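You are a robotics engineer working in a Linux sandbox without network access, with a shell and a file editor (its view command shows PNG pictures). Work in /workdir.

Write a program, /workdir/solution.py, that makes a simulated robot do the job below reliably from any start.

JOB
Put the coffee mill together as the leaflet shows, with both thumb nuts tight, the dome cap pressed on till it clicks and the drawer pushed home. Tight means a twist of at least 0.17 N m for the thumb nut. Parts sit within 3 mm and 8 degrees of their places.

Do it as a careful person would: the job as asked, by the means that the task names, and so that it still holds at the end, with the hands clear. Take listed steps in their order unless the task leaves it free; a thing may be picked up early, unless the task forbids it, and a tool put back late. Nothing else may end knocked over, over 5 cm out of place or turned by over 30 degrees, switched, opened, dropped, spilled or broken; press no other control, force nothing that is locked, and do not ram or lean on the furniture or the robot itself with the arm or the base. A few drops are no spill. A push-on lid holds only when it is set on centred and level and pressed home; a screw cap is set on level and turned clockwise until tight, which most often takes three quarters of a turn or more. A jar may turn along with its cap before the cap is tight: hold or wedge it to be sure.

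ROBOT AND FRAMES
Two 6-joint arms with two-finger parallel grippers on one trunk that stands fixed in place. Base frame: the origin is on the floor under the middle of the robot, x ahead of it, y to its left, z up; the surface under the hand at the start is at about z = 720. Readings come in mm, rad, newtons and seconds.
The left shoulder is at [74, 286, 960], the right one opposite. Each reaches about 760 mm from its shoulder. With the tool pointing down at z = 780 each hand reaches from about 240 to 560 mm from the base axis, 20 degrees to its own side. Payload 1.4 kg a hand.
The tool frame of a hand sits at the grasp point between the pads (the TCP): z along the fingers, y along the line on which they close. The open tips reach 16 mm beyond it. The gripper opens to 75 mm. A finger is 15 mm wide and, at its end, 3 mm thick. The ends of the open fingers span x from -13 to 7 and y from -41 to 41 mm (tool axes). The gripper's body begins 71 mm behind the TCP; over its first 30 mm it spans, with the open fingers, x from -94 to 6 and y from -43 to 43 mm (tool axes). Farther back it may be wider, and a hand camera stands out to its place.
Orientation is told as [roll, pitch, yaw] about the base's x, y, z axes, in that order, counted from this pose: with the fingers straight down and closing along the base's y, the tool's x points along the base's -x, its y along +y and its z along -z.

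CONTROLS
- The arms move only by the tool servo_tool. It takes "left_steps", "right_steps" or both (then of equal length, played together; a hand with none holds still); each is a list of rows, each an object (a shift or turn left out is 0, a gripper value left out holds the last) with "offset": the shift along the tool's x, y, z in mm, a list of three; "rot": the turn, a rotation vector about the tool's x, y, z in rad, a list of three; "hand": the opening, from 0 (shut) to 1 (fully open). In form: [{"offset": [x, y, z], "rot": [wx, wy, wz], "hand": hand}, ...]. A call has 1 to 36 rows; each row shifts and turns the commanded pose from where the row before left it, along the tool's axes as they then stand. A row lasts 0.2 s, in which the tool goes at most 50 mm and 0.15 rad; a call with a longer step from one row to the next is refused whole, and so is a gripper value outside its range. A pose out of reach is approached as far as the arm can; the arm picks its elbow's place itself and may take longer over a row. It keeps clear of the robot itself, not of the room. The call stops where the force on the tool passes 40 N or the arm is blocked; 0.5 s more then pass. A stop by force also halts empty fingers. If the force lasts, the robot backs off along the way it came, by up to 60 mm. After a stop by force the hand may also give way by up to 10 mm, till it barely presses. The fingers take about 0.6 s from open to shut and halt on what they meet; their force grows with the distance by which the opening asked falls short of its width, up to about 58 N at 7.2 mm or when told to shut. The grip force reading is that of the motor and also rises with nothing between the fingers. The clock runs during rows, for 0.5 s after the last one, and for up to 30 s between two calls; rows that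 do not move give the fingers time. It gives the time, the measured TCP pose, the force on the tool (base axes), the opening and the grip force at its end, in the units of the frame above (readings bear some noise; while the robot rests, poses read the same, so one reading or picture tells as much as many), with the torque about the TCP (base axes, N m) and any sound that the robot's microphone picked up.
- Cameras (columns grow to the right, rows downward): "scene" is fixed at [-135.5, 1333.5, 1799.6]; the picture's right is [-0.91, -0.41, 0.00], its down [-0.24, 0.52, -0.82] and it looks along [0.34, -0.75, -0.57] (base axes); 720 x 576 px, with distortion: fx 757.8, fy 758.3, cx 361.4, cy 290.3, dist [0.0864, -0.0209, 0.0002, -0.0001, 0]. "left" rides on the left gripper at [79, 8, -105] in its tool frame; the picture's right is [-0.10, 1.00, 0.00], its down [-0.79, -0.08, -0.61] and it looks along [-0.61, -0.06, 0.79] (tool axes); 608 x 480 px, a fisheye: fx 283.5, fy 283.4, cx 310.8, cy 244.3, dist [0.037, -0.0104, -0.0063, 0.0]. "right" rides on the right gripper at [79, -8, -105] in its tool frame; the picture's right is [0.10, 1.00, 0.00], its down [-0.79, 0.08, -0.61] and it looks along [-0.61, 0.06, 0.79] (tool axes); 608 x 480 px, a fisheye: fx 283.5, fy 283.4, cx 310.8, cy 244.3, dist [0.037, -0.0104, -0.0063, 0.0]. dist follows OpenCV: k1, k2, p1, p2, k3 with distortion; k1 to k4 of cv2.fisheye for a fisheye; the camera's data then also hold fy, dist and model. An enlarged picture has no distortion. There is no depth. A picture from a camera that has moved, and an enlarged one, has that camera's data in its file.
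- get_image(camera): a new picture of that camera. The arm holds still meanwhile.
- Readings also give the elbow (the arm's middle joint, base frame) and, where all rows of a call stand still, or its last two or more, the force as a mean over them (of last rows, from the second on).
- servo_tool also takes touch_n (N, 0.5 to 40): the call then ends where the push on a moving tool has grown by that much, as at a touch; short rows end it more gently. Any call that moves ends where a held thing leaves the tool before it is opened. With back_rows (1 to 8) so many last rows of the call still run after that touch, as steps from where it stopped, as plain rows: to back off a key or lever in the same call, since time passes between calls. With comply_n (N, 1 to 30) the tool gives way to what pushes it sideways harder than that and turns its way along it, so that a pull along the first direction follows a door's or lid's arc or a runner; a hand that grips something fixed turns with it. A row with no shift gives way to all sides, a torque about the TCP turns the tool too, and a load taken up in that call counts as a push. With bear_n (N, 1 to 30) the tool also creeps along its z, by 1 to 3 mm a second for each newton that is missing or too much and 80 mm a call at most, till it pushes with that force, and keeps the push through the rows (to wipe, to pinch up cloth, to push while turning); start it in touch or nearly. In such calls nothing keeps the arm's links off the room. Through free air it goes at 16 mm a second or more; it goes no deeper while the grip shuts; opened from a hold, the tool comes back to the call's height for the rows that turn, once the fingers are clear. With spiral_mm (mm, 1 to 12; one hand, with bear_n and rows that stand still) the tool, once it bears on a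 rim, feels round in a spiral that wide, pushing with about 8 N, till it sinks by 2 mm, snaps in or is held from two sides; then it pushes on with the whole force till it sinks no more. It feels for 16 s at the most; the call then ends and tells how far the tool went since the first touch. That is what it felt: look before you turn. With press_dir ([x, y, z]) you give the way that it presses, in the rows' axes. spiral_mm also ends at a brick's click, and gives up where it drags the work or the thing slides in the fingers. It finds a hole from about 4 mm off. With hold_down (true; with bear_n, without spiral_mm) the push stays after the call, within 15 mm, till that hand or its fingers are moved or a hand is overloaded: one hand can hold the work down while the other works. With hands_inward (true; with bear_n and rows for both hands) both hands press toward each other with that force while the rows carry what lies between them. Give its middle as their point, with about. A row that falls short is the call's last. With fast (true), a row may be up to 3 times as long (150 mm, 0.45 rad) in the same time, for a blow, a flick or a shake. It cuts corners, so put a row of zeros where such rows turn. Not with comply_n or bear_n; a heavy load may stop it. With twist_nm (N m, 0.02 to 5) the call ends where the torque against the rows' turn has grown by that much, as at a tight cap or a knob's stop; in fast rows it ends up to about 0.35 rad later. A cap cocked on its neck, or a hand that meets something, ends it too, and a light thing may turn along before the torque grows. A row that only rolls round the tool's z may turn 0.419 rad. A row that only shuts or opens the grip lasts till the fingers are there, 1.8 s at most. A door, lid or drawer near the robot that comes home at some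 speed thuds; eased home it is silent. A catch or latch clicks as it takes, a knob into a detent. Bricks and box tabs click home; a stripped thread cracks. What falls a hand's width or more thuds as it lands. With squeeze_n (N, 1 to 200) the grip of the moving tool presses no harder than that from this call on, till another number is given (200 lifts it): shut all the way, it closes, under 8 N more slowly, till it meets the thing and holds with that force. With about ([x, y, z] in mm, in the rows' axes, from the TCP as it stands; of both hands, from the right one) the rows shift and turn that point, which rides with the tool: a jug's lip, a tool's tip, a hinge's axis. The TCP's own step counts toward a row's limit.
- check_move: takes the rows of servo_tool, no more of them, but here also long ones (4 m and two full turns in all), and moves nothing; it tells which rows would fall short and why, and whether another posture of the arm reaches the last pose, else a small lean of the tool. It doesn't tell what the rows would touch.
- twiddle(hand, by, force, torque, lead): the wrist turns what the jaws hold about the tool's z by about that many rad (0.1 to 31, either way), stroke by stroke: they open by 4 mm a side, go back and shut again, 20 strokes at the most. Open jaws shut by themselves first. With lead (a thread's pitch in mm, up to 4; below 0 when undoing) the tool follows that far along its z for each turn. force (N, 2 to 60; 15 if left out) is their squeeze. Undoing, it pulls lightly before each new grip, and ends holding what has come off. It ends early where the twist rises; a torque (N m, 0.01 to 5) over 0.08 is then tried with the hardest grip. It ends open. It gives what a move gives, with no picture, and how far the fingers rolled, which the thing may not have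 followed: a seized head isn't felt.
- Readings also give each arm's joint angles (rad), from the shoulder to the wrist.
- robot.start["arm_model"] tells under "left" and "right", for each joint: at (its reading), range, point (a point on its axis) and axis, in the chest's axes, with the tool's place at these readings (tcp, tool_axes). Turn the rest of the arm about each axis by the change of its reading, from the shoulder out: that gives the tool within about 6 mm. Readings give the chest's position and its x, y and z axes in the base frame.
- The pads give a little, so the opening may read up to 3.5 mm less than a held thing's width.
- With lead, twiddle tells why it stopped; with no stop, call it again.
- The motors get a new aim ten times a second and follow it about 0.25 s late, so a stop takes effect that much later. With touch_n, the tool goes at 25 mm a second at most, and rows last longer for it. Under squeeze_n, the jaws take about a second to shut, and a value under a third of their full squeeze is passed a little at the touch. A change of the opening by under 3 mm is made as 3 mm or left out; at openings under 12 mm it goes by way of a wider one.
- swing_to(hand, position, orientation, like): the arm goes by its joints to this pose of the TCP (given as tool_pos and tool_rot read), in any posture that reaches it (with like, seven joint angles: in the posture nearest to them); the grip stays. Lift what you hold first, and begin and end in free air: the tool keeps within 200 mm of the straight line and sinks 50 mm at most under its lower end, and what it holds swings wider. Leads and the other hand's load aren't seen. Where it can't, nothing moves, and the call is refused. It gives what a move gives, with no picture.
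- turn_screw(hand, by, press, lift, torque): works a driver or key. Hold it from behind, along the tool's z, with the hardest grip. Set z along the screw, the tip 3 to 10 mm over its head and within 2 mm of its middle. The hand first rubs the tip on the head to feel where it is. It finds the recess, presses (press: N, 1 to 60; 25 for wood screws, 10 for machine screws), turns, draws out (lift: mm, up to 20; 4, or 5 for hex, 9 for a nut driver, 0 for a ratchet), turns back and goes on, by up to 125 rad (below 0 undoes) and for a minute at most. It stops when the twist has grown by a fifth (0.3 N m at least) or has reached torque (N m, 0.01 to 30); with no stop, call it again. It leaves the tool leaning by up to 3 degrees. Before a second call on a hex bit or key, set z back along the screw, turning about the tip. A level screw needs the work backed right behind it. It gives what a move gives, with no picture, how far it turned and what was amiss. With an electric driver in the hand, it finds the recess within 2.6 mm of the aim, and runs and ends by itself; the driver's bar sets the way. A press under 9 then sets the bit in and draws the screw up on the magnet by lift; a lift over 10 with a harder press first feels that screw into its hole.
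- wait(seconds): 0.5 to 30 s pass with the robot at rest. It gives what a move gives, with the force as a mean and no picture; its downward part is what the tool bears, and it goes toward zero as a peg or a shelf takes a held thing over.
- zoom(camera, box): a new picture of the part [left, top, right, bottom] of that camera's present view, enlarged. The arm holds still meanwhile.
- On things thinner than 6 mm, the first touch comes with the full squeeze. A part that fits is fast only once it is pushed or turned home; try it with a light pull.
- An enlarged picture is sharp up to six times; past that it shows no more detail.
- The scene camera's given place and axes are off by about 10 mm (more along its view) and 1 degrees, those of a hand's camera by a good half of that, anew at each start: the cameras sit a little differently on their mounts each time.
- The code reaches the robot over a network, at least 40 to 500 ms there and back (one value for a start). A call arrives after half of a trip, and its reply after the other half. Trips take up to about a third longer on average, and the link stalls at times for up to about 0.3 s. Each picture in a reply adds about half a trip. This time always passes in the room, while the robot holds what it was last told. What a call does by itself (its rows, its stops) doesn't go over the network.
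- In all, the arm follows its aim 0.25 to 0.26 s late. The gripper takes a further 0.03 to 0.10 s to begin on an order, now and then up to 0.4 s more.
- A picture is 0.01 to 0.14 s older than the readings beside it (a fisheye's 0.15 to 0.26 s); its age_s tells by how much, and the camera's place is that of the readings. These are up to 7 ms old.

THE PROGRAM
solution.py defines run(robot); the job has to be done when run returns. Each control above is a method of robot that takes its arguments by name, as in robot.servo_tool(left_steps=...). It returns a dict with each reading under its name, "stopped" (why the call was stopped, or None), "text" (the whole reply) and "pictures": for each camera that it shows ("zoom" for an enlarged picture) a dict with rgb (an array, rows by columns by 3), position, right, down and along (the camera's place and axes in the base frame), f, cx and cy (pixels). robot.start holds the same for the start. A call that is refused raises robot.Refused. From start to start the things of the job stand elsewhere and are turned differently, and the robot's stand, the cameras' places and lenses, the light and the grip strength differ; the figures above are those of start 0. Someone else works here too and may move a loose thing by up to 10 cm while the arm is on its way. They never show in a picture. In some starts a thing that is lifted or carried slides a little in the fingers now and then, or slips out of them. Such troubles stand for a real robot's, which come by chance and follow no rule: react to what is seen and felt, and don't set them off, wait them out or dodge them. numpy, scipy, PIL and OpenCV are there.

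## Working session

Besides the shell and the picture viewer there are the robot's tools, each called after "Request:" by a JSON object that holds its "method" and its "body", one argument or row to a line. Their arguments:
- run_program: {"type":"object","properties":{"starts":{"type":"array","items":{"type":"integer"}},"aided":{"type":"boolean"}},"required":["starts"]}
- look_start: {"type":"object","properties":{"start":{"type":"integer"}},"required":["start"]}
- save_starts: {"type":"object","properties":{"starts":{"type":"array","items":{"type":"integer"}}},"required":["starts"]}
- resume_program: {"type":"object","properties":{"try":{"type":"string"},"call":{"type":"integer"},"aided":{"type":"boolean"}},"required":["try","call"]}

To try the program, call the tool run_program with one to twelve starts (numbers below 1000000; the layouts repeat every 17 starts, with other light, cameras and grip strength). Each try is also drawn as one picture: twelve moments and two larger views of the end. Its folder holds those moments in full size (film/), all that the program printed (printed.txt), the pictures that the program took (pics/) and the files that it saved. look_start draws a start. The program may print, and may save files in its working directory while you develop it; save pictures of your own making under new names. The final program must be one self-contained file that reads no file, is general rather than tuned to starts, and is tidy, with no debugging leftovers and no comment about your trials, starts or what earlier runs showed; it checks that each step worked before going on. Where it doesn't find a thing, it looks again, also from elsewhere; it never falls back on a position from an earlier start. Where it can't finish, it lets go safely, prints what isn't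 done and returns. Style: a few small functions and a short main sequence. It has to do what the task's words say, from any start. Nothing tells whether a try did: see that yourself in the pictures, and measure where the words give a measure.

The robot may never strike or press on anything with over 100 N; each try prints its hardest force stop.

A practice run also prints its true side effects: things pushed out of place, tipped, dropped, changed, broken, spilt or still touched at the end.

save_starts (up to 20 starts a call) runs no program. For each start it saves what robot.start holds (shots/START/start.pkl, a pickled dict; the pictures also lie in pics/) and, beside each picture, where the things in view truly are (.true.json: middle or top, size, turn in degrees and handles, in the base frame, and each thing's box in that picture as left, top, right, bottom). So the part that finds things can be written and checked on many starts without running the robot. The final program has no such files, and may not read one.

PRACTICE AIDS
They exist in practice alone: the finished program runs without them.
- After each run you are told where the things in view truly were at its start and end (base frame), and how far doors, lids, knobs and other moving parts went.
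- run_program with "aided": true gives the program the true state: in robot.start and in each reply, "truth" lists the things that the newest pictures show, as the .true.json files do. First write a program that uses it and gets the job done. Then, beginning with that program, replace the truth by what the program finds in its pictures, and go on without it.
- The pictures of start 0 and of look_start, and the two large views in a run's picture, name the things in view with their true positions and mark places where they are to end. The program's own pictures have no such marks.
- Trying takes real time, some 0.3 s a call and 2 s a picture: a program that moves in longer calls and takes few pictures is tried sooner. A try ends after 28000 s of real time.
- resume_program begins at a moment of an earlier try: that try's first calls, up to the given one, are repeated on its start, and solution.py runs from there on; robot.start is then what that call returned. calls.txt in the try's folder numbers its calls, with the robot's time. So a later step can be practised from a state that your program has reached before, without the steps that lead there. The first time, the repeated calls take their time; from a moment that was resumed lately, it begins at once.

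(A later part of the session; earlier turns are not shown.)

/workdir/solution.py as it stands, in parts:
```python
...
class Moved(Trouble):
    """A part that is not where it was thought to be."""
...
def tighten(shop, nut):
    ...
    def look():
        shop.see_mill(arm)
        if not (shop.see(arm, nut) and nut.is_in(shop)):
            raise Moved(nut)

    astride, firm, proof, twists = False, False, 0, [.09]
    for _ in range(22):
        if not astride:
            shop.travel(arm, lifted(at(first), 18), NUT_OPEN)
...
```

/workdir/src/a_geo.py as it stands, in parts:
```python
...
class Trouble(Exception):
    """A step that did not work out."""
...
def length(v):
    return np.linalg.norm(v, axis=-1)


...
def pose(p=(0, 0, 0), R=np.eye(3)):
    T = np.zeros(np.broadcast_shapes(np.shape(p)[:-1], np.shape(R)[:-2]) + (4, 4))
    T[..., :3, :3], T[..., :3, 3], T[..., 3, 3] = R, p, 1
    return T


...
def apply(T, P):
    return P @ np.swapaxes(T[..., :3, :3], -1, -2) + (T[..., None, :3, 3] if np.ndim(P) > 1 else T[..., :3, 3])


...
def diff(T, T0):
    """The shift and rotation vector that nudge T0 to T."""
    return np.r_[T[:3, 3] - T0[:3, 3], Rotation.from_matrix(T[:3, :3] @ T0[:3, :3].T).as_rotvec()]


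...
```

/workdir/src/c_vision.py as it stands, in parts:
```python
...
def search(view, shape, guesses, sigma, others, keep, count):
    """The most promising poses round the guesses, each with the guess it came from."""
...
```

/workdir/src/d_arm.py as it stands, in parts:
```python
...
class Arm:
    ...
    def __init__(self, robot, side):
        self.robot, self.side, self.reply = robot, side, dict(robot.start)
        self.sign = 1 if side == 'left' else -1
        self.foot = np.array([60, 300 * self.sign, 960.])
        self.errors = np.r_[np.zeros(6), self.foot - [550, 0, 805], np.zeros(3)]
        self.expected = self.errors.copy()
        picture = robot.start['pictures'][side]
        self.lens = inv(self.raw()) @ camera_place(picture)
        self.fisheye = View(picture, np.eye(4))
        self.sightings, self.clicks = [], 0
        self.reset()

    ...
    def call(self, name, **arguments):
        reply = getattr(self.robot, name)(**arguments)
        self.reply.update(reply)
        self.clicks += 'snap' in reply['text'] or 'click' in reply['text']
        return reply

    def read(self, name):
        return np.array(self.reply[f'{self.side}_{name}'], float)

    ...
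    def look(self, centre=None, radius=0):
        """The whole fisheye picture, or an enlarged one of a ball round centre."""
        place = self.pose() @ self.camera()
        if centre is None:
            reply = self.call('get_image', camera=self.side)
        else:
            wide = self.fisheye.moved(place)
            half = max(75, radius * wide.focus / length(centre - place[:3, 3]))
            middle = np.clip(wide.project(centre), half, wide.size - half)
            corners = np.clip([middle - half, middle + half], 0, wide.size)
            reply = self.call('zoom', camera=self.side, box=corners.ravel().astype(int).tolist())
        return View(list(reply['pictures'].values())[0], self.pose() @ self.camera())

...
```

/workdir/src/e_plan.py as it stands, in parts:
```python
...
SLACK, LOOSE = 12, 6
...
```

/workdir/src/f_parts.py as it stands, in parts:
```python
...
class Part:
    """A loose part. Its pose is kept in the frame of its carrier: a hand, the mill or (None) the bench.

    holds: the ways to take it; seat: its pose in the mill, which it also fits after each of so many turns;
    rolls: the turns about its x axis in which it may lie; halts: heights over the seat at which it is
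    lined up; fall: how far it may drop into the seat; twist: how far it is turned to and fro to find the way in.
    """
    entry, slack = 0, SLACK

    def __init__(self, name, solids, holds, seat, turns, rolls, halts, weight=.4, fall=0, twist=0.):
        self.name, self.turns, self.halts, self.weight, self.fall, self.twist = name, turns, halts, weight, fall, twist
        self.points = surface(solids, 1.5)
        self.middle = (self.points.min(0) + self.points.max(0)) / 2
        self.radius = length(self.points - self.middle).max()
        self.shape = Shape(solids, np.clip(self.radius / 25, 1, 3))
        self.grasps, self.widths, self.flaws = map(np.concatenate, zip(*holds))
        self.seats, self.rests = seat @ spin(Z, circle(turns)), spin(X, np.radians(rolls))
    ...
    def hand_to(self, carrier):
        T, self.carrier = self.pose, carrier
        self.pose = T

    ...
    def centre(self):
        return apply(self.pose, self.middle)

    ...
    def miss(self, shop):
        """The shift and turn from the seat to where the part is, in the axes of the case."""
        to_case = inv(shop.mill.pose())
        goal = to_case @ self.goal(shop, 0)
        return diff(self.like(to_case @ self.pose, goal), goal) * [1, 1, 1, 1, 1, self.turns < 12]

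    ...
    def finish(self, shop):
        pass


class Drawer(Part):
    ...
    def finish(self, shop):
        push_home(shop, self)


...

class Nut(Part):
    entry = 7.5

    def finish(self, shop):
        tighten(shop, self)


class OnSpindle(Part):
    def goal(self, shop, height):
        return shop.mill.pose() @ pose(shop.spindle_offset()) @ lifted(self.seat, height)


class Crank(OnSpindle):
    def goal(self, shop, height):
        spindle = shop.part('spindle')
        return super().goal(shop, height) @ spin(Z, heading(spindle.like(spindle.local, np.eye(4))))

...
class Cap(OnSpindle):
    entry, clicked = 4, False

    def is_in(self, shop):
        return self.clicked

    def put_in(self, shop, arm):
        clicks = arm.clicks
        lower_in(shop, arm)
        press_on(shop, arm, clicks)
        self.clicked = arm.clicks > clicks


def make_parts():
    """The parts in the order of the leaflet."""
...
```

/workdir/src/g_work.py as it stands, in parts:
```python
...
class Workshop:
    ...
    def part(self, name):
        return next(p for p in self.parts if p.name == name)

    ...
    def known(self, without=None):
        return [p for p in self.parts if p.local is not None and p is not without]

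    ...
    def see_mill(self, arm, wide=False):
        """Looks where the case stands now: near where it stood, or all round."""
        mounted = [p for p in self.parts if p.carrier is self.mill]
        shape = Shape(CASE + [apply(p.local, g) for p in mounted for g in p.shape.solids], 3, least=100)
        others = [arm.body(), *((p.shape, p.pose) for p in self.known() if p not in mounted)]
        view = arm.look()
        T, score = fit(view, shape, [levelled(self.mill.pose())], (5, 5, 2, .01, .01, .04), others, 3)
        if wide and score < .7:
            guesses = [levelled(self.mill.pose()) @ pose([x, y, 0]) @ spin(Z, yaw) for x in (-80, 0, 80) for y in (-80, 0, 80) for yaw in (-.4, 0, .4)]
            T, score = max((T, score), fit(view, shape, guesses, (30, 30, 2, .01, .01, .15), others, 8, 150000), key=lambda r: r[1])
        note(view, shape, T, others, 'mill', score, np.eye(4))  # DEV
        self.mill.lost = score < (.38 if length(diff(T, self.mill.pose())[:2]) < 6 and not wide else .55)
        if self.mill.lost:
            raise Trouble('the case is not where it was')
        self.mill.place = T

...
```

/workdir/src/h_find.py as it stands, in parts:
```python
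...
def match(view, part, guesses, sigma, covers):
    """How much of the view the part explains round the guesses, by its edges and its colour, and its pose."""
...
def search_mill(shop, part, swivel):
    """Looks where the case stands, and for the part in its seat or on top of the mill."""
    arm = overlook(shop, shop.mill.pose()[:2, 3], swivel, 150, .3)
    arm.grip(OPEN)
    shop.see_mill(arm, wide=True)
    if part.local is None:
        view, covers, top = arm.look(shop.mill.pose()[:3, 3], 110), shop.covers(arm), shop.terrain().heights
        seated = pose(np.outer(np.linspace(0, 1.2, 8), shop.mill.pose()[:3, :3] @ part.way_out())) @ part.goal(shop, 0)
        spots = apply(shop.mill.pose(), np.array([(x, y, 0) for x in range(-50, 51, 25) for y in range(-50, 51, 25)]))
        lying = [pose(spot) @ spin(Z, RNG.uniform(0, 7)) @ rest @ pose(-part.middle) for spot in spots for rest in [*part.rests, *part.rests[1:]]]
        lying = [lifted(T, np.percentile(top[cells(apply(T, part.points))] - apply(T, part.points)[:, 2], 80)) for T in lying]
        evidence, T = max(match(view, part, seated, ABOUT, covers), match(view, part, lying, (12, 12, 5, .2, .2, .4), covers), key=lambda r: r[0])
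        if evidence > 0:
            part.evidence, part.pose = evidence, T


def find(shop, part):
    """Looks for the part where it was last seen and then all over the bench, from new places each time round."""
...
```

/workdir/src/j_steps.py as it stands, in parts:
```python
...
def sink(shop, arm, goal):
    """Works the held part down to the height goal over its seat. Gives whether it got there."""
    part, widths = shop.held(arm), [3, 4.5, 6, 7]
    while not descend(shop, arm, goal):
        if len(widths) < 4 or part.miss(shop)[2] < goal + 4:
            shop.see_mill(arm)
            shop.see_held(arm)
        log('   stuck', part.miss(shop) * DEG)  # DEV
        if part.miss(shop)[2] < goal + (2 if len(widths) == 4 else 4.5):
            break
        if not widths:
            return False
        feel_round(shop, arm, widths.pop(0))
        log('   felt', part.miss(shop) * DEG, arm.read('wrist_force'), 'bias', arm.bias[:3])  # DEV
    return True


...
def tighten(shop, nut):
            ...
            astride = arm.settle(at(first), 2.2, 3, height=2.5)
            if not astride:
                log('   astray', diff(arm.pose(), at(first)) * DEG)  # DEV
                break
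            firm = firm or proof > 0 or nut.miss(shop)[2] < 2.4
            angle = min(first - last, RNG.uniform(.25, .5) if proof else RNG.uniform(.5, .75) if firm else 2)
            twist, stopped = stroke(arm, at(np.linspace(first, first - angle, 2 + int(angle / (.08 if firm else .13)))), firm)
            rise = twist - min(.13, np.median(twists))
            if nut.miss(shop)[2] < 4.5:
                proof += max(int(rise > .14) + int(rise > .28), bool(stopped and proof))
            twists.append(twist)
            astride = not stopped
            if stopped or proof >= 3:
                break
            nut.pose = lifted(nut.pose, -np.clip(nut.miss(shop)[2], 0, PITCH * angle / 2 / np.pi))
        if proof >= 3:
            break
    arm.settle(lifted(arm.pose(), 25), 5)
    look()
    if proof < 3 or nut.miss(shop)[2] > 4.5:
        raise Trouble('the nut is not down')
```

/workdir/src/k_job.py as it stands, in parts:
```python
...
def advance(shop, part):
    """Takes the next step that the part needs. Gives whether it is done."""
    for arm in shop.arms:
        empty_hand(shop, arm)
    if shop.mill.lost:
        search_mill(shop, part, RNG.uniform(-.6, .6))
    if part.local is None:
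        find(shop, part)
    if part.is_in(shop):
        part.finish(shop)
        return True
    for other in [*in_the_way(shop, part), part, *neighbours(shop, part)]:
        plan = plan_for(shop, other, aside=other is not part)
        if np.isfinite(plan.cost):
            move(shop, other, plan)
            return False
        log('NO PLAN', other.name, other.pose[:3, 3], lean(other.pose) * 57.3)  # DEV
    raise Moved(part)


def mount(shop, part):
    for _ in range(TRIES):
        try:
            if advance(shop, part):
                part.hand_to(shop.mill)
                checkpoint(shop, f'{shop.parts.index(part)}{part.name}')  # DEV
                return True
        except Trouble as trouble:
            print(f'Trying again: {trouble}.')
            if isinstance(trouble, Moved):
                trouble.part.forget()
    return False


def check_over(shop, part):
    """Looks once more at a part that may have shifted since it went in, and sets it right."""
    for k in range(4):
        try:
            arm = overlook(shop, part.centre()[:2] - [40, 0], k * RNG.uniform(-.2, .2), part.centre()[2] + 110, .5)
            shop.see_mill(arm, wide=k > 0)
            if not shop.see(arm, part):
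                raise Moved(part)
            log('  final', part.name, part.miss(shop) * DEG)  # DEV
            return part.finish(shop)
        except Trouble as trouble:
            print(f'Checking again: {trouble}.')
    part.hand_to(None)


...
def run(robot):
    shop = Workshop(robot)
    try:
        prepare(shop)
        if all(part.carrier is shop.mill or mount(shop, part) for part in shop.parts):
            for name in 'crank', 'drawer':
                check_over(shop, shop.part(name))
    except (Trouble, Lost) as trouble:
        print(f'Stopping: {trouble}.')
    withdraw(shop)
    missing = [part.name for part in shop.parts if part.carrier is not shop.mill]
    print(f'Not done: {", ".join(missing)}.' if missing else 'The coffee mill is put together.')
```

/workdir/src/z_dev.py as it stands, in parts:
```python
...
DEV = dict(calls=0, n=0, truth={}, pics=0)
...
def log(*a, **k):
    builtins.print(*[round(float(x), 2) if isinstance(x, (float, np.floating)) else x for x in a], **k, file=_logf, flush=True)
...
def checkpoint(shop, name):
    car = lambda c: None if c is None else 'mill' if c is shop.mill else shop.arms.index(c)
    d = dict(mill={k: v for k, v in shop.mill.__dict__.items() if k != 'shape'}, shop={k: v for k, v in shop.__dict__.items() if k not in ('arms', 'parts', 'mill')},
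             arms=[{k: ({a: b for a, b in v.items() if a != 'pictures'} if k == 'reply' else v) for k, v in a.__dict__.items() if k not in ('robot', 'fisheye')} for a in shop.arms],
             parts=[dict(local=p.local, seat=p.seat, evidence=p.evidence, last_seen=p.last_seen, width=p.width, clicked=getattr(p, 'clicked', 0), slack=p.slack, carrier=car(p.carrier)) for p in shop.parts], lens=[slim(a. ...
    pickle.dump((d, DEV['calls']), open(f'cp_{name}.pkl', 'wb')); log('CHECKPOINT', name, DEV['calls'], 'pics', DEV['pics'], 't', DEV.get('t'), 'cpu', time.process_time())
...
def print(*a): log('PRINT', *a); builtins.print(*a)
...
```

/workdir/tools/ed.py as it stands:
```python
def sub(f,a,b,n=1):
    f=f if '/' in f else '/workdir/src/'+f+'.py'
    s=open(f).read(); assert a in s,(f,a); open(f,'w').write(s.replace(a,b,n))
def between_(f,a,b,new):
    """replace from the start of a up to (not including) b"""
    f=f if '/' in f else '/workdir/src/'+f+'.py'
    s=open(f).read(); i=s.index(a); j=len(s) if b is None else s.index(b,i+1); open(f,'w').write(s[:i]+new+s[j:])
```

```bash
cd /workdir
python3 - <<'E' | head -c 5000
import re,glob
for f in sorted(glob.glob('runs/033_start*/log.txt')):
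    out=[];cur=None
    for l in open(f):
        if l.startswith('stroke'):
            cur=[]; out.append((l.split()[1][0]+l.split()[3][:2],cur))
        elif cur is not None:
            if l.startswith(('CHECKPOINT','PLAN')): cur=None; continue
            m=re.match(r' d\d+ nut \S+ at \[\s*(\S+)\s+(\S+)\s+(\S+?)\s*\]',l)
            if m: cur.append('h%.1f'%(float(m[3])-4))
            m=re.match(r'   (firm|light) gap (\S+) .*M (\S+)',l)
            if m: cur.append(m[1][0]+'%02d'%round(100*float(m[3])))
            if 'torque grew' in l: cur.append('!')
    if '18' in f: continue
    for t,c in out: print(f[14:16],t,' '.join(c[-17:]).replace('! ','!'))
E
```

```text
17 r53 f11 f08 f07 f06 f09 h0.8 f09 f02 f13 f08 f10 f18 h0.9 f53 f19 f45 h0.4
17 l29 l07 l-1 l09 l07 l05 h3.6 l07 l06 l02 l04 l09 f08 h1.8 f08 f33 f39 h2.3
19 r53 f04 f08 f11 h3.1 f04 f12 f08 f05 f10 f-1 h0.6 f10 f10 f24 f22 f57 h0.5
19 l23 f07 f07 f21 f-3 f-4 f02 h0.4 f11 f14 f05 f07 f20 f16 h0.3 !f38 h0.3
20 r59 f09 f14 f03 f08 h0.3 f07 f07 f01 f09 f08 f08 h-0.3 f07 f20 f28 f37 h-0.3
20 l35 h1.2 f12 f10 f09 f05 f13 f10 h0.8 f11 f09 f01 f10 f27 f28 h0.6 f79 h0.2
22 r59 h-0.5 f05 f10 f10 f11 f10 f04 h-0.2 f12 f16 f42 f15 f12 f-5 h-1.6 f51 h-1.0
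22 l35 f09 f11 f07 f14 h-0.4 f08 f07 f10 f06 f11 f00 h-0.7 f09 f03 f41 f58 h-0.5
23 r59 h0.0 f11 f10 f11 f10 f01 f33 h-0.3 h0.0 h-0.9 !f38 h1.8 h-0.5 f15 f49 h-0.3
23 l23 f11 f02 f12 f07 f04 f08 h1.6 f10 f08 f07 f21 f50 f15 h0.8 !f38 h0.9
24 r29 f-1 f10 h0.0 f08 f11 f10 f07 f11 f08 h0.0 f04 f12 f04 f16 f31 f50 h0.3
24 l23 f09 f08 f01 f08 f09 h1.6 f08 f02 f01 f03 f05 f09 h0.9 f06 f30 f52 h1.4
25 r53 f10 f09 f08 h1.2 h2.1 f-2 f08 f06 f07 f08 f12 h0.1 f49 f22 f22 f29 h0.5
25 l35 f06 f04 f02 f03 f08 h1.1 f05 f16 f53 f00 f09 f01 h0.6 f-4 f-1 f36 h1.8
27 r23 h1.6 f04 f09 f05 f02 f12 f05 h2.0 f09 f04 f12 f09 f07 f38 h1.8 f46 h0.7
30 r29 f10 f13 h-0.6 f10 f03 f06 f02 f-1 f15 h-1.1 f09 f20 f12 f21 f31 f46 h-1.0
30 l23 f04 f11 f06 f13 h1.2 f07 f13 f10 f11 f23 f82 h0.7 f19 f-1 f06 f28 h1.0
31 r59 f07 f09 h0.3 f11 f07 f05 f09 f04 f05 h-0.1 f16 f50 f13 f-1 f00 f33 h-0.1
31 l23 f11 f02 f-6 f-4 f-3 f20 h0.6 f03 f07 f07 f21 f-2 f-3 h0.5 !f38 h0.5
33 r59 f10 f13 f06 f10 h-0.4 f07 f15 f14 f16 f52 f20 h-0.8 f08 f06 f08 f32 h-0.6
33 l23 f07 f10 f07 f12 h1.1 f07 f06 f04 f13 f09 f11 h0.3 f07 f15 f42 f61 h0.4
```

```bash
cd /workdir; python3 - <<'E' | head -c 5000
import re,glob
for f in sorted(glob.glob('runs/03[13]_start*/log.txt')):
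    on=False;o=[]
    for l in open(f):
        if l.startswith('CHECKPOINT 8crank'): on=True
        if not on: continue
        m=re.match(r'   (stuck|felt|entered|press \d+|line up) \[\s*(\S+)\s+(\S+)\s+(\S+)',l)
        if m:
            if m[1]=='line up': continue
            o.append((m[1][0] if m[1][0]!='p' else 'p')+m[4]+('(%s,%s)'%(m[2],m[3]) if m[1]=='entered' else ''))
        if 'heard' in l: o.append(re.search(r'heard: (\w+)',l)[1].upper())
        if l.startswith('PLAN'): o.append('|')
    if o: print(f[5:16],' '.join(o)[:230])
E
```

```text
031_start1/ | s7.6 f7.6 s7.3 f6.5 s7.1 f6.5 s6.8 f5.8 s6.9 s8.4 f8.1 s7.2 f7. s6.7 f7.1 s6.6 f1.4 e2.(1.6,-1.) SNAP p-0.6
031_start11 | s8. f7.8 s8.1 f2. e2.2(1.1,-1.2) p1.1 SNAP p0.3
031_start12 | e3.6(1.1,0.1) p1. SNAP p0.6
031_start15 | s7.4 f6.8 s7.8 f7.5 s8. f7.5 e5.1(1.8,-2.6) p0. SNAP p-0.9
031_start4/ | s7.4 f7.5 s7.2 f7. s7.4 f7.2 s7.4 f6.7 s4.5 e3.4(1.7,1.7) p-1.6 SNAP p-1.7
031_start8/ | s9.3 f7.8 e1.1(1.8,1.9) p-0.4 p-0.6 SNAP p-1.8
031_start9/ | e2.3(0.,0.1) p-0.2 SNAP p-1.5
033_start17 | s7.2 f7. s5.9 e5.9(2.8,0.2) p-0.2 SNAP p-0.6
033_start18 | s6.2 f6.3 s6.2 e6.1(-0.8,2.) p4.9 p5.5 p5.8 p5. p-5.7
033_start19 | s7.8 f7.5 s7.7 e8.(0.5,2.8) p6. p6.2 p5.4 p-1.8 p-1.4 THUD | | | e2.7(0.5,1.) p1.6 SNAP p0.5
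033_start20 | s6.7 f2.3 e2.3(0.3,0.5) p-0.5 SNAP p-0.7
033_start22 | s6.3 f6.1 s6.4 e6.3(5.4,2.9) e3.6(1.2,0.1) p-1.2 SNAP p-1.7
033_start23 | e4.6(1.5,-0.2) SNAP p-1.9
033_start24 | e5.4(1.7,0.3) p-0.5 p-0.9 SNAP p-1.9
033_start25 | s6. f1.9 e2.9(0.1,1.5) SNAP p1.1
033_start30 | s6.1 f-0. e0.3(-0.2,0.5) p-0.3 p-0.7 SNAP p-2.
033_start31 | s8.5 f7.5 s6.3 e6.4(4.1,1.4) p-0.1 SNAP p-0.7
033_start33 | s6.9 f6.7 s9.4 f6.5 s9.3 f7. e3.9(4.5,-0.1) s6.9 f6.5 s6.8 e6.8(2.3,-0.6) p6. p5.6 p10.5 | s10.4 f7.5 s7.5 e7.5(4.2,-5.) e4.8(1.6,0.1) p-0.1 p-0.2 SNAP p-2.4
```

```bash
cd /workdir; python3 - <<'E'
exec(open('tools/ed.py').read())
# pictures only at rest
sub('d_arm',"""        self.sightings, self.clicks = [], 0
""","""        self.sightings, self.clicks, self.moving = [], 0, False
""")
sub('d_arm',"""        self.clicks += 'snap' in reply['text'] or 'click' in reply['text']
""","""        self.clicks += 'snap' in reply['text'] or 'click' in reply['text']
        self.moving = name in ('servo_tool', 'swing_to')
""")
sub('d_arm','''        """The whole fisheye picture, or an enlarged one of a ball round centre."""
''','''        """The whole fisheye picture, or an enlarged one of a ball round centre. Pictures lag, so the arm comes to rest first."""
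        if self.moving:
            before = self.pose()  # DEV
            self.call('wait', seconds=.5)
            log('   creep', diff(self.pose(), before)[:3])  # DEV
''')
# done flag; parts in place ride with the mill
sub('f_parts',"    entry, slack = 0, SLACK\n","    entry, leeway, slack, done = 0, 4.5, SLACK, False\n")
sub('f_parts',"""    lined up; fall: how far it may drop into the seat; twist: how far it is turned to and fro to find the way in.
""","""    lined up; fall: how far it may drop into the seat; twist: how far it is turned to and fro to find the way in;
    entry: the height to which it sinks freely; leeway: how much higher it may seem to be and yet be in.
""")
sub('f_parts',"""class Nut(Part):
    entry = 7.5

""","""class Nut(Part):
    entry, leeway, caught = 7.5, 3, None

    def is_in(self, shop):
        if super().is_in(shop) and self.carrier is shop.mill and self.miss(shop)[2] < 5.5:
            self.caught = self.local
        return super().is_in(shop)

    def forget(self):
        \"\"\"Once the thread has caught, the nut cannot be anywhere else.\"\"\"
        if self.caught is None:
            super().forget()
        else:
            self.local = self.caught

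""")
sub('f_parts',"    entry, clicked = 4, False\n","    entry, leeway, clicked = 3.3, 2, False\n")
sub('f_parts',"""        self.clicked = arm.clicks > clicks
""","""        self.clicked = arm.clicks > clicks
        if not self.clicked:
            raise Trouble('the cap does not click')
""")
sub('g_work',"mounted = [p for p in self.parts if p.carrier is self.mill]","mounted = [p for p in self.parts if p.done]")
sub('j_steps',"goal + (2 if len(widths) == 4 else 4.5)","goal + (2 if len(widths) == 4 else part.leeway)")
sub('j_steps',"            if nut.miss(shop)[2] < 4.5:\n","            if nut.miss(shop)[2] < 3:\n")
sub('j_steps',"if proof < 3 or nut.miss(shop)[2] > 4.5:","if proof < 3 or nut.miss(shop)[2] > 3:")
sub('k_job',"""    if part.is_in(shop):
        part.finish(shop)
""","""    if part.is_in(shop):
        part.hand_to(shop.mill)
        part.finish(shop)
""")
sub('k_job',"""                part.hand_to(shop.mill)
                checkpoint(""","""                part.done = True
                checkpoint(""")
sub('k_job',"""            print(f'Checking again: {trouble}.')
    part.hand_to(None)
""","""            print(f'Checking again: {trouble}.')
    part.done = False
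""")
sub('k_job',"part.carrier is shop.mill or mount(shop, part)","part.done or mount(shop, part)")
sub('k_job',"if part.carrier is not shop.mill]","if not part.done]")
sub('h_find',"""        if evidence > 0:
            part.evidence, part.pose = evidence, T


def find""","""        if evidence > 0 and all(length(p.centre() - apply(T, part.middle)) > 12 for p in shop.known() if p.name == part.name):
            part.evidence, part.pose = evidence, T


def find""")
sub('z_dev',"clicked=getattr(p, 'clicked', 0),","clicked=getattr(p, 'clicked', 0), done=p.done,")
E
grep -n "carrier" src/[a-y]_*.py | cut -c1-170
```

```text
src/f_parts.py:36:    """A loose part. Its pose is kept in the frame of its carrier: a hand, the mill or (None) the bench.
src/f_parts.py:53:        self.seat, self.local, self.carrier, self.last_seen = seat, None, None, None
src/f_parts.py:58:        return self.local if self.carrier is None else self.carrier.pose() @ self.local
src/f_parts.py:62:        self.local = T if self.carrier is None else inv(self.carrier.pose()) @ T
src/f_parts.py:64:    def hand_to(self, carrier):
src/f_parts.py:65:        T, self.carrier = self.pose, carrier
src/f_parts.py:69:        self.last_seen, self.local, self.carrier, self.evidence = self.centre(), None, None, 0
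src/f_parts.py:157:        if super().is_in(shop) and self.carrier is shop.mill and self.miss(shop)[2] < 5.5:
src/g_work.py:31:        return next((p for p in self.parts if p.carrier is arm), None)
src/g_work.py:41:        things = [apply(p.pose, p.points) for p in self.known(without) if p.carrier not in self.arms]
src/h_find.py:109:        parts = sorted((p for p in shop.parts if p.carrier is None and p.radius < 2 * radius + 40), key=lambda p: -p.evidence)
src/h_find.py:152:        rivals = sorted((p for p in shop.parts if p.carrier is None and p.radius < SMALL), key=lambda p: p is part or -p.evidence)
src/i_hand.py:26:    return [p for p in shop.known(part) if p.carrier is None and blocks(p)]
src/i_hand.py:31:    gaps = {p: length(p.centre() - part.centre()) - p.radius - part.radius for p in shop.known(part) if p.carrier is None}
```

```bash
cd /workdir; python3 - <<'E'
exec(open('tools/ed.py').read())
sub('f_parts',"""    def is_in(self, shop):
        if super().is_in(shop) and self.carrier is shop.mill and self.miss(shop)[2] < 5.5:
            self.caught = self.local
        return super().is_in(shop)

""","")
sub('j_steps',"""            raise Moved(nut)

    astride""","""            raise Moved(nut)
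        if nut.miss(shop)[2] < 5.5:
            nut.caught = nut.local

    astride""")
E
tools/mk.sh /tmp/m.py; cat tools/mk.sh; python3 -c "import ast;ast.parse(open('solution.py').read())"; cat /tmp/m.py | wc -c
```

```text
#!/bin/bash
# dev build: all modules + dev hooks + given extra files
cd /workdir; cat src/[a-y]_*.py src/z_dev.py "$@" > solution.py; python -c "import ast;ast.parse(open('solution.py').read())"
0
```

Request:
{"method": "run_program", "body": {
  "starts": [34,35,38,39,42,43,44,45,46,47,49,50]
}}

```text
start 34: the program ran to its end; ended at 2132 s after 1389 calls; force stops 0; side effects: none; picture: runs/034_start34/film.png
truly, at the start (base frame, mm): brass bush middle [350.0, -19.0, 725.0], turned 41.0 degrees; ring burr middle [621.0, -308.0, 743.0], turned -40.0 degrees; burr spindle middle [305.0, -208.0, 737.0], turned -100.0 degrees; bean hopper middle [421.0, 147.0, 758.0], turned -101.0 degrees; notched collar middle [422.0, -378.0, 732.0], turned -152.0 degrees; mill crank middle [316.0, -240.0, 735.0], turned -77.0 degrees; grounds drawer middle [402.0, 364.0, 751.0], turned 22.0 degrees; thumb nut middle [543.0, -114.0, 739.0], turned -180.0 degrees; thumb nut middle [517.0, -252.0, 739.0], turned 61.0 degrees; dome cap middle [572.0, -164.0, 740.0], turned -60.0 degrees; coffee mill case middle [535.0, -15.0, 777.0], turned -90.0 degrees; mill board middle [500.0, -15.0, 726.0], turned -90.0 degrees; teal gym shorts middle [609.0, -524.0, 754.0], its own corners (two of the hem, then the upper outer ends) [[563.0, -514.0, 721.0], [572.0, -643.0, 721.0], [676.0, -643.0, 725.0], [702.0, -494.0, 722.0]], the middle of its top edge [629.0, -600.0, 721.0], 18% lying open
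truly, at the end (base frame, mm): ring burr middle [538.0, -15.0, 802.0], turned 0.0 degrees; burr spindle middle [538.0, -16.0, 843.0], turned 91.0 degrees; bean hopper middle [538.0, -15.0, 832.0], turned -89.0 degrees; notched collar middle [538.0, -16.0, 864.0], turned -59.0 degrees; mill crank middle [538.0, -55.0, 881.0], turned -89.0 degrees; grounds drawer middle [518.0, -16.0, 762.0], turned -90.0 degrees; thumb nut middle [484.0, 39.0, 816.0], turned 119.0 degrees; thumb nut middle [592.0, -69.0, 816.0], turned -20.0 degrees; dome cap middle [538.0, -16.0, 889.0], turned -83.0 degrees; teal gym shorts middle [609.0, -524.0, 754.0], its own corners (two of the hem, then the upper outer ends) [[563.0, -514.0, 721.0], [572.0, -643.0, 721.0], [676.0, -643.0, 725.0], [702.0, -494.0, 722.0]], the middle of its top edge [629.0, -600.0, 721.0], 18% lying open
Trying again: the drawer does not go in.
Trying again: the spindle lies otherwise than it seemed.
Checking again: the drawer sticks.
The coffee mill is put together.

start 35: the program ran to its end; ended at 2353 s after 1666 calls; force stops 0; side effects: none; picture: runs/034_start35/film.png
truly, at the start (base frame, mm): brass bush middle [407.0, 49.0, 737.0], turned 86.0 degrees; ring burr middle [533.0, -280.0, 746.0], turned 29.0 degrees; burr spindle middle [352.0, -196.0, 765.0], turned 103.0 degrees; bean hopper middle [465.0, 198.0, 758.0], turned -90.0 degrees; notched collar middle [338.0, -281.0, 724.0], turned 56.0 degrees; mill crank middle [381.0, -101.0, 747.0], turned -29.0 degrees; grounds drawer middle [490.0, 433.0, 749.0], turned 53.0 degrees; thumb nut middle [560.0, -72.0, 739.0], turned 101.0 degrees; thumb nut middle [523.0, -117.0, 739.0], turned 30.0 degrees; dome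 cap middle [395.0, -211.0, 740.0], turned -56.0 degrees; coffee mill case middle [535.0, 35.0, 777.0], turned -90.0 degrees; mill board middle [500.0, 35.0, 726.0], turned -90.0 degrees
truly, at the end (base frame, mm): burr spindle middle [542.0, 33.0, 843.0], turned 91.0 degrees; bean hopper middle [542.0, 34.0, 832.0], turned -86.0 degrees; notched collar middle [542.0, 33.0, 864.0], turned 4.0 degrees; mill crank middle [542.0, -6.0, 881.0], turned -88.0 degrees; grounds drawer middle [522.0, 34.0, 762.0], turned -86.0 degrees; thumb nut middle [485.0, 84.0, 816.0], turned 48.0 degrees; thumb nut middle [599.0, -17.0, 816.0], turned -53.0 degrees; teal gym shorts middle [609.0, -474.0, 754.0], its own corners (two of the hem, then the upper outer ends) [[563.0, -464.0, 721.0], [572.0, -593.0, 721.0], [676.0, -593.0, 725.0], [702.0, -444.0, 722.0]], the middle of its top edge [629.0, -550.0, 721.0], 18% lying open
Trying again: the case is not where it was.
Trying again: the case is not where it was.
Trying again: the hand met something.
Trying again: the nut is not where it was.
The coffee mill is put together.

start 38: the program ran to its end; ended at 1713 s after 1122 calls; force stops 0; side effects: none; picture: runs/034_start38/film.png
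truly, at the start (base frame, mm): brass bush middle [396.0, -42.0, 737.0], turned -170.0 degrees; ring burr middle [598.0, -329.0, 746.0], turned 125.0 degrees; burr spindle middle [407.0, -252.0, 777.0], turned -62.0 degrees; bean hopper middle [465.0, 148.0, 758.0], turned -90.0 degrees; notched collar middle [414.0, -446.0, 724.0], turned -27.0 degrees; mill crank middle [371.0, -186.0, 744.0], turned 26.0 degrees; grounds drawer middle [367.0, 333.0, 750.0], turned -75.0 degrees; thumb nut middle [340.0, -271.0, 727.0], turned 33.0 degrees; thumb nut middle [536.0, -147.0, 739.0], turned -152.0 degrees; dome cap middle [472.0, -267.0, 740.0], turned -90.0 degrees; coffee mill case middle [535.0, -15.0, 777.0], turned -90.0 degrees; mill board middle [500.0, -15.0, 726.0], turned -90.0 degrees
truly, at the end (base frame, mm): burr spindle middle [538.0, -16.0, 843.0], turned -91.0 degrees; bean hopper middle [538.0, -15.0, 832.0], turned -89.0 degrees; notched collar middle [537.0, -16.0, 864.0], turned -56.0 degrees; mill crank middle [537.0, -55.0, 881.0], turned -91.0 degrees; grounds drawer middle [518.0, -17.0, 762.0], turned -90.0 degrees; thumb nut middle [483.0, 38.0, 816.0], turned -36.0 degrees; thumb nut middle [592.0, -69.0, 816.0], turned -169.0 degrees; dome cap middle [537.0, -17.0, 889.0], turned -152.0 degrees; teal gym shorts middle [609.0, -524.0, 754.0], its own corners (two of the hem, then the upper outer ends) [[563.0, -514.0, 721.0], [572.0, -643.0, 721.0], [676.0, -643.0, 725.0], [702.0, -494.0, 722.0]], the middle of its top edge [629.0, -600.0, 721.0], 18% lying open
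Checking again: the drawer sticks.
Checking again: the drawer is not where it was.
Checking again: the drawer is not where it was.
The coffee mill is put together.

start 39: the program ran to its end; ended at 1850 s after 1229 calls; force stops 0; side effects: none; picture: runs/034_start39/film.png
truly, at the start (base frame, mm): brass bush middle [389.0, -94.0, 725.0], turned -6.0 degrees; ring burr middle [646.0, -291.0, 746.0], turned -40.0 degrees; burr spindle middle [575.0, -205.0, 777.0], turned -174.0 degrees; bean hopper middle [515.0, 98.0, 758.0], turned -90.0 degrees; notched collar middle [484.0, -349.0, 736.0], turned -157.0 degrees; mill crank middle [468.0, -266.0, 747.0], turned -90.0 degrees; grounds drawer middle [513.0, 284.0, 754.0], turned -42.0 degrees; thumb nut middle [514.0, -168.0, 739.0], turned -40.0 degrees; thumb nut middle [405.0, -257.0, 727.0], turned -135.0 degrees; dome cap middle [404.0, -325.0, 728.0], turned -156.0 degrees; mill board middle [550.0, -65.0, 726.0], turned -90.0 degrees; coffee mill case middle [585.0, -65.0, 777.0], turned -90.0 degrees
truly, at the end (base frame, mm): ring burr middle [587.0, -66.0, 802.0], turned 0.0 degrees; burr spindle middle [588.0, -65.0, 843.0], turned 179.0 degrees; bean hopper middle [589.0, -65.0, 832.0], turned -90.0 degrees; notched collar middle [588.0, -65.0, 864.0], turned -60.0 degrees; mill crank middle [588.0, -104.0, 882.0], turned -91.0 degrees; grounds drawer middle [568.0, -66.0, 762.0], turned -90.0 degrees; thumb nut middle [534.0, -12.0, 816.0], turned -124.0 degrees; thumb nut middle [641.0, -120.0, 816.0], turned 165.0 degrees; dome cap middle [588.0, -65.0, 889.0], turned -94.0 degrees; teal gym shorts middle [659.0, -574.0, 754.0], its own corners (two of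 the hem, then the upper outer ends) [[613.0, -564.0, 721.0], [622.0, -693.0, 721.0], [726.0, -693.0, 725.0], [752.0, -544.0, 722.0]], the middle of its top edge [679.0, -650.0, 721.0], 18% lying open
Trying again: the cap is not where it was.
Trying again: the cap does not click.
The coffee mill is put together.

start 42: the program ran to its end; ended at 1929 s after 1233 calls; force stops 0; side effects: none; picture: runs/034_start42/film.png
truly, at the start (base frame, mm): brass bush middle [424.0, -104.0, 728.0], turned 86.0 degrees; ring burr middle [643.0, -355.0, 746.0], turned 12.0 degrees; burr spindle middle [615.0, -203.0, 777.0], turned -79.0 degrees; bean hopper middle [515.0, 98.0, 758.0], turned -90.0 degrees; notched collar middle [366.0, -411.0, 724.0], turned -132.0 degrees; mill crank middle [378.0, -285.0, 735.0], turned -105.0 degrees; grounds drawer middle [421.0, 264.0, 752.0], turned 118.0 degrees; thumb nut middle [465.0, -239.0, 739.0], turned -17.0 degrees; thumb nut middle [560.0, -200.0, 739.0], turned -135.0 degrees; dome cap middle [477.0, -312.0, 740.0], turned -82.0 degrees; coffee mill case middle [585.0, -65.0, 777.0], turned -90.0 degrees; mill board middle [550.0, -65.0, 726.0], turned -90.0 degrees
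truly, at the end (base frame, mm): ring burr middle [589.0, -66.0, 802.0], turned 1.0 degrees; burr spindle middle [589.0, -65.0, 843.0], turned -91.0 degrees; bean hopper middle [590.0, -65.0, 832.0], turned -89.0 degrees; notched collar middle [589.0, -66.0, 864.0], turned -179.0 degrees; mill crank middle [588.0, -104.0, 881.0], turned -91.0 degrees; grounds drawer middle [570.0, -67.0, 762.0], turned -89.0 degrees; thumb nut middle [644.0, -119.0, 816.0], turned -22.0 degrees; thumb nut middle [534.0, -12.0, 816.0], turned -129.0 degrees; dome cap middle [589.0, -66.0, 889.0], turned -126.0 degrees; teal gym shorts middle [659.0, -574.0, 754.0], its own corners (two of the hem, then the upper outer ends) [[613.0, -564.0, 721.0], [622.0, -693.0, 721.0], [726.0, -693.0, 725.0], [752.0, -544.0, 722.0]], the middle of its top edge [679.0, -650.0, 721.0], 18% lying open
Checking again: the drawer sticks.
Checking again: the drawer sticks.
The coffee mill is put together.

start 43: the program ran to its end; ended at 1754 s after 1115 calls; force stops 0; side effects: none; picture: runs/034_start43/film.png
truly, at the start (base frame, mm): brass bush middle [329.0, 23.0, 725.0], turned 71.0 degrees; ring burr middle [555.0, -381.0, 743.0], turned 12.0 degrees; burr spindle middle [472.0, -166.0, 777.0], turned -127.0 degrees; bean hopper middle [465.0, 148.0, 758.0], turned -90.0 degrees; notched collar middle [322.0, -435.0, 724.0], turned 46.0 degrees; mill crank middle [364.0, -248.0, 735.0], turned -93.0 degrees; grounds drawer middle [421.0, 371.0, 750.0], turned -140.0 degrees; thumb nut middle [419.0, -243.0, 739.0], turned 159.0 degrees; thumb nut middle [544.0, -176.0, 739.0], turned 89.0 degrees; dome cap middle [472.0, -267.0, 740.0], turned -90.0 degrees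; coffee mill case middle [535.0, -15.0, 777.0], turned -90.0 degrees; mill board middle [500.0, -15.0, 726.0], turned -90.0 degrees
truly, at the end (base frame, mm): ring burr middle [537.0, -16.0, 802.0], turned 91.0 degrees; burr spindle middle [537.0, -16.0, 843.0], turned -178.0 degrees; bean hopper middle [537.0, -16.0, 832.0], turned -90.0 degrees; notched collar middle [537.0, -16.0, 864.0], turned 31.0 degrees; mill crank middle [538.0, -55.0, 881.0], turned -88.0 degrees; grounds drawer middle [517.0, -17.0, 762.0], turned -90.0 degrees; thumb nut middle [482.0, 38.0, 816.0], turned -122.0 degrees; thumb nut middle [591.0, -69.0, 816.0], turned 9.0 degrees; dome cap middle [537.0, -17.0, 889.0], turned -159.0 degrees; teal gym shorts middle [608.0, -524.0, 753.0], its own corners (two of the hem, then the upper outer ends) [[563.0, -514.0, 721.0], [572.0, -644.0, 721.0], [676.0, -642.0, 726.0], [702.0, -494.0, 722.0]], the middle of its top edge [629.0, -600.0, 721.0], 18% lying open
The coffee mill is put together.

start 44: the program ran to its end; ended at 1734 s after 1062 calls; force stops 0; side effects: none; picture: runs/034_start44/film.png
truly, at the start (base frame, mm): brass bush middle [296.0, -109.0, 725.0], turned -68.0 degrees; ring burr middle [527.0, -392.0, 746.0], turned 36.0 degrees; burr spindle middle [572.0, -328.0, 777.0], turned 71.0 degrees; bean hopper middle [485.0, 98.0, 758.0], turned 1.0 degrees; notched collar middle [306.0, -344.0, 724.0], turned -100.0 degrees; mill crank middle [503.0, -187.0, 747.0], turned 13.0 degrees; grounds drawer middle [514.0, 303.0, 752.0], turned 8.0 degrees; thumb nut middle [352.0, -228.0, 727.0], turned 65.0 degrees; thumb nut middle [514.0, -258.0, 739.0], turned -114.0 degrees; dome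 cap middle [378.0, -318.0, 728.0], turned -68.0 degrees; coffee mill case middle [535.0, -65.0, 777.0], turned -90.0 degrees; mill board middle [500.0, -65.0, 726.0], turned -90.0 degrees
truly, at the end (base frame, mm): burr spindle middle [535.0, -66.0, 843.0], turned 0.0 degrees; bean hopper middle [535.0, -66.0, 832.0], turned -91.0 degrees; notched collar middle [535.0, -66.0, 864.0], turned 28.0 degrees; mill crank middle [534.0, -105.0, 882.0], turned -90.0 degrees; grounds drawer middle [517.0, -65.0, 762.0], turned -90.0 degrees; thumb nut middle [482.0, -12.0, 816.0], turned 159.0 degrees; thumb nut middle [590.0, -120.0, 816.0], turned 174.0 degrees; dome cap middle [534.0, -67.0, 889.0], turned -37.0 degrees; teal gym shorts middle [609.0, -574.0, 754.0], its own corners (two of the hem, then the upper outer ends) [[563.0, -564.0, 721.0], [572.0, -693.0, 721.0], [676.0, -693.0, 725.0], [702.0, -544.0, 722.0]], the middle of its top edge [629.0, -650.0, 721.0], 18% lying open
Trying again: the hand met something.
The coffee mill is put together.

start 45: the program ran to its end; ended at 1917 s after 1201 calls; force stops 0; side effects: none; picture: runs/034_start45/film.png
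truly, at the start (base frame, mm): brass bush middle [440.0, -83.0, 737.0], turned -167.0 degrees; ring burr middle [528.0, -386.0, 746.0], turned -124.0 degrees; burr spindle middle [371.0, -218.0, 765.0], turned -175.0 degrees; bean hopper middle [465.0, 98.0, 758.0], turned -90.0 degrees; notched collar middle [430.0, -428.0, 732.0], turned -105.0 degrees; mill crank middle [553.0, -273.0, 747.0], turned 112.0 degrees; grounds drawer middle [408.0, 296.0, 753.0], turned -146.0 degrees; thumb nut middle [401.0, -285.0, 739.0], turned -133.0 degrees; thumb nut middle [328.0, -252.0, 727.0], turned -174.0 degrees; dome cap middle [501.0, -159.0, 740.0], turned -88.0 degrees; coffee mill case middle [535.0, -65.0, 777.0], turned -90.0 degrees; mill board middle [500.0, -65.0, 726.0], turned -90.0 degrees
truly, at the end (base frame, mm): burr spindle middle [537.0, -66.0, 843.0], turned -101.0 degrees; bean hopper middle [538.0, -65.0, 832.0], turned -90.0 degrees; notched collar middle [538.0, -66.0, 863.0], turned 1.0 degrees; mill crank middle [535.0, -106.0, 880.0], turned -90.0 degrees; grounds drawer middle [517.0, -67.0, 762.0], turned -90.0 degrees; thumb nut middle [591.0, -120.0, 816.0], turned -94.0 degrees; thumb nut middle [483.0, -12.0, 816.0], turned -104.0 degrees; dome cap middle [456.0, -267.0, 740.0], turned 111.0 degrees; teal gym shorts middle [609.0, -574.0, 754.0], its own corners (two of the hem, then the upper outer ends) [[563.0, -564.0, 721.0], [572.0, -693.0, 721.0], [676.0, -693.0, 725.0], [702.0, -544.0, 722.0]], the middle of its top edge [629.0, -650.0, 721.0], 18% lying open
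Trying again: the cap is not where it was.
Trying again: the hand met something.
Trying again: the crank is not where it was.
Stopping: the crank is nowhere to be seen.
Not done: crank, cap.

start 46: the program ran to its end; ended at 1858 s after 1111 calls; force stops 0; side effects: none; picture: runs/034_start46/film.png
truly, at the start (base frame, mm): brass bush middle [434.0, 7.0, 737.0], turned 138.0 degrees; ring burr middle [474.0, -340.0, 746.0], turned -94.0 degrees; burr spindle middle [468.0, -271.0, 777.0], turned -10.0 degrees; bean hopper middle [465.0, 148.0, 758.0], turned -90.0 degrees; notched collar middle [395.0, -323.0, 736.0], turned -176.0 degrees; mill crank middle [554.0, -159.0, 747.0], turned 144.0 degrees; grounds drawer middle [417.0, 373.0, 749.0], turned -83.0 degrees; thumb nut middle [325.0, -191.0, 727.0], turned 23.0 degrees; thumb nut middle [428.0, -202.0, 739.0], turned 120.0 degrees; dome cap middle [359.0, -251.0, 728.0], turned -24.0 degrees; coffee mill case middle [535.0, -15.0, 777.0], turned -90.0 degrees; mill board middle [500.0, -15.0, 726.0], turned -90.0 degrees
truly, at the end (base frame, mm): burr spindle middle [538.0, -15.0, 843.0], turned 2.0 degrees; bean hopper middle [538.0, -14.0, 832.0], turned -90.0 degrees; notched collar middle [538.0, -15.0, 864.0], turned -149.0 degrees; mill crank middle [539.0, -53.0, 882.0], turned -89.0 degrees; grounds drawer middle [518.0, -16.0, 762.0], turned -90.0 degrees; thumb nut middle [483.0, 38.0, 816.0], turned -65.0 degrees; thumb nut middle [592.0, -69.0, 816.0], turned 105.0 degrees; dome cap middle [538.0, -15.0, 889.0], turned 41.0 degrees; teal gym shorts middle [609.0, -524.0, 754.0], its own corners (two of the hem, then the upper outer ends) [[563.0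, -514.0, 721.0], [572.0, -643.0, 721.0], [676.0, -643.0, 725.0], [702.0, -494.0, 722.0]], the middle of its top edge [629.0, -600.0, 721.0], 18% lying open
Trying again: the hand does not get round the collar.
The coffee mill is put together.

start 47: the program ran to its end; ended at 2128 s after 1234 calls; force stops 0; side effects: none; picture: runs/034_start47/film.png
truly, at the start (base frame, mm): brass bush middle [403.0, -95.0, 737.0], turned 25.0 degrees; ring burr middle [609.0, -296.0, 746.0], turned -146.0 degrees; burr spindle middle [566.0, -206.0, 777.0], turned -173.0 degrees; bean hopper middle [465.0, 148.0, 758.0], turned -90.0 degrees; notched collar middle [275.0, -319.0, 724.0], turned 130.0 degrees; mill crank middle [372.0, -219.0, 737.0], turned -102.0 degrees; grounds drawer middle [427.0, 347.0, 753.0], turned 107.0 degrees; thumb nut middle [524.0, -139.0, 739.0], turned 87.0 degrees; thumb nut middle [524.0, -285.0, 739.0], turned 172.0 degrees; dome cap middle [478.0, -207.0, 740.0], turned 97.0 degrees; coffee mill case middle [535.0, -15.0, 777.0], turned -90.0 degrees; mill board middle [500.0, -15.0, 726.0], turned -90.0 degrees
truly, at the end (base frame, mm): burr spindle middle [537.0, -16.0, 843.0], turned 179.0 degrees; bean hopper middle [538.0, -15.0, 832.0], turned -89.0 degrees; notched collar middle [537.0, -16.0, 864.0], turned 91.0 degrees; mill crank middle [536.0, -55.0, 881.0], turned -92.0 degrees; grounds drawer middle [518.0, -16.0, 762.0], turned -90.0 degrees; thumb nut middle [591.0, -69.0, 816.0], turned 39.0 degrees; thumb nut middle [483.0, 39.0, 816.0], turned -171.0 degrees; dome cap middle [537.0, -17.0, 889.0], turned -178.0 degrees; teal gym shorts middle [609.0, -524.0, 753.0], its own corners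 (two of the hem, then the upper outer ends) [[563.0, -514.0, 721.0], [572.0, -643.0, 721.0], [676.0, -643.0, 725.0], [702.0, -494.0, 722.0]], the middle of its top edge [629.0, -600.0, 721.0], 18% lying open
Trying again: the drawer is not where it was.
Trying again: the crank has slipped.
The coffee mill is put together.

start 49: the program ran to its end; ended at 1949 s after 1119 calls; force stops 0; side effects: none; picture: runs/034_start49/film.png
truly, at the start (base frame, mm): brass bush middle [389.0, 48.0, 725.0], turned -119.0 degrees; ring burr middle [609.0, -315.0, 746.0], turned 50.0 degrees; burr spindle middle [607.0, -187.0, 777.0], turned -123.0 degrees; bean hopper middle [430.0, 180.0, 757.0], turned 3.0 degrees; notched collar middle [361.0, -244.0, 724.0], turned 172.0 degrees; mill crank middle [465.0, -153.0, 747.0], turned 173.0 degrees; grounds drawer middle [515.0, 369.0, 754.0], turned 88.0 degrees; thumb nut middle [555.0, -211.0, 739.0], turned -67.0 degrees; thumb nut middle [379.0, -150.0, 727.0], turned -147.0 degrees; dome cap middle [412.0, -196.0, 728.0], turned -54.0 degrees; coffee mill case middle [585.0, 35.0, 777.0], turned -90.0 degrees; mill board middle [550.0, 35.0, 726.0], turned -90.0 degrees
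truly, at the end (base frame, mm): ring burr middle [587.0, 34.0, 802.0], turned 91.0 degrees; burr spindle middle [588.0, 34.0, 843.0], turned -90.0 degrees; bean hopper middle [588.0, 34.0, 832.0], turned -90.0 degrees; notched collar middle [588.0, 34.0, 864.0], turned -117.0 degrees; mill crank middle [587.0, -5.0, 881.0], turned -91.0 degrees; grounds drawer middle [568.0, 35.0, 762.0], turned -89.0 degrees; thumb nut middle [533.0, 88.0, 816.0], turned -71.0 degrees; thumb nut middle [642.0, -19.0, 816.0], turned 142.0 degrees; dome cap middle [587.0, 33.0, 889.0], turned -36.0 degrees; teal gym shorts middle [659.0, -474.0, 754.0], its own corners (two of the hem, then the upper outer ends) [[613.0, -464.0, 721.0], [622.0, -593.0, 721.0], [726.0, -593.0, 725.0], [752.0, -444.0, 722.0]], the middle of its top edge [679.0, -550.0, 721.0], 18% lying open
Trying again: the spindle lies otherwise than it seemed.
The coffee mill is put together.

start 50: the program ran to its end; ended at 3088 s after 1584 calls; force stops 0; side effects: none; picture: runs/034_start50/film.png
truly, at the start (base frame, mm): brass bush middle [394.0, 57.0, 725.0], turned 53.0 degrees; ring burr middle [516.0, -314.0, 746.0], turned -73.0 degrees; burr spindle middle [454.0, -114.0, 777.0], turned 81.0 degrees; bean hopper middle [515.0, 198.0, 758.0], turned -90.0 degrees; notched collar middle [370.0, -293.0, 724.0], turned 116.0 degrees; mill crank middle [386.0, -190.0, 735.0], turned 36.0 degrees; grounds drawer middle [423.0, 359.0, 751.0], turned -110.0 degrees; thumb nut middle [501.0, -173.0, 739.0], turned 18.0 degrees; thumb nut middle [559.0, -159.0, 739.0], turned -164.0 degrees; dome cap middle [607.0, -57.0, 740.0], turned 64.0 degrees; coffee mill case middle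 [585.0, 35.0, 777.0], turned -90.0 degrees; mill board middle [550.0, 35.0, 726.0], turned -90.0 degrees
truly, at the end (base frame, mm): ring burr middle [587.0, 35.0, 802.0], turned -90.0 degrees; burr spindle middle [588.0, 35.0, 843.0], turned 85.0 degrees; bean hopper middle [588.0, 35.0, 832.0], turned -90.0 degrees; notched collar middle [588.0, 35.0, 863.0], turned 90.0 degrees; mill crank middle [367.0, -221.0, 728.0], turned -15.0 degrees; grounds drawer middle [568.0, 34.0, 762.0], turned -89.0 degrees; thumb nut middle [533.0, 88.0, 816.0], turned 3.0 degrees; thumb nut middle [642.0, -19.0, 816.0], turned -136.0 degrees; dome cap middle [463.0, -242.0, 740.0], turned 70.0 degrees; teal gym shorts middle [659.0, -474.0, 754.0], its own corners (two of the hem, then the upper outer ends) [[613.0, -464.0, 721.0], [622.0, -593.0, 721.0], [726.0, -593.0, 725.0], [752.0, -444.0, 722.0]], the middle of its top edge [679.0, -550.0, 721.0], 18% lying open
Trying again: the collar lies otherwise than it seemed.
Trying again: the hand met something.
Trying again: the crank is not where it was.
Trying again: the crank is not where it was.
Trying again: the crank is not where it was.
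Trying again: the crank is not where it was.
Trying again: the crank is not where it was.
Trying again: the crank is not where it was.
Trying again: the crank is not where it was.
Trying again: the crank is not where it was.
Trying again: the crank is not where it was.
Trying again: the crank is not where it was.
Trying again: the crank is not where it was.
Trying again: the crank is not where it was.
Not done: crank, cap.
```

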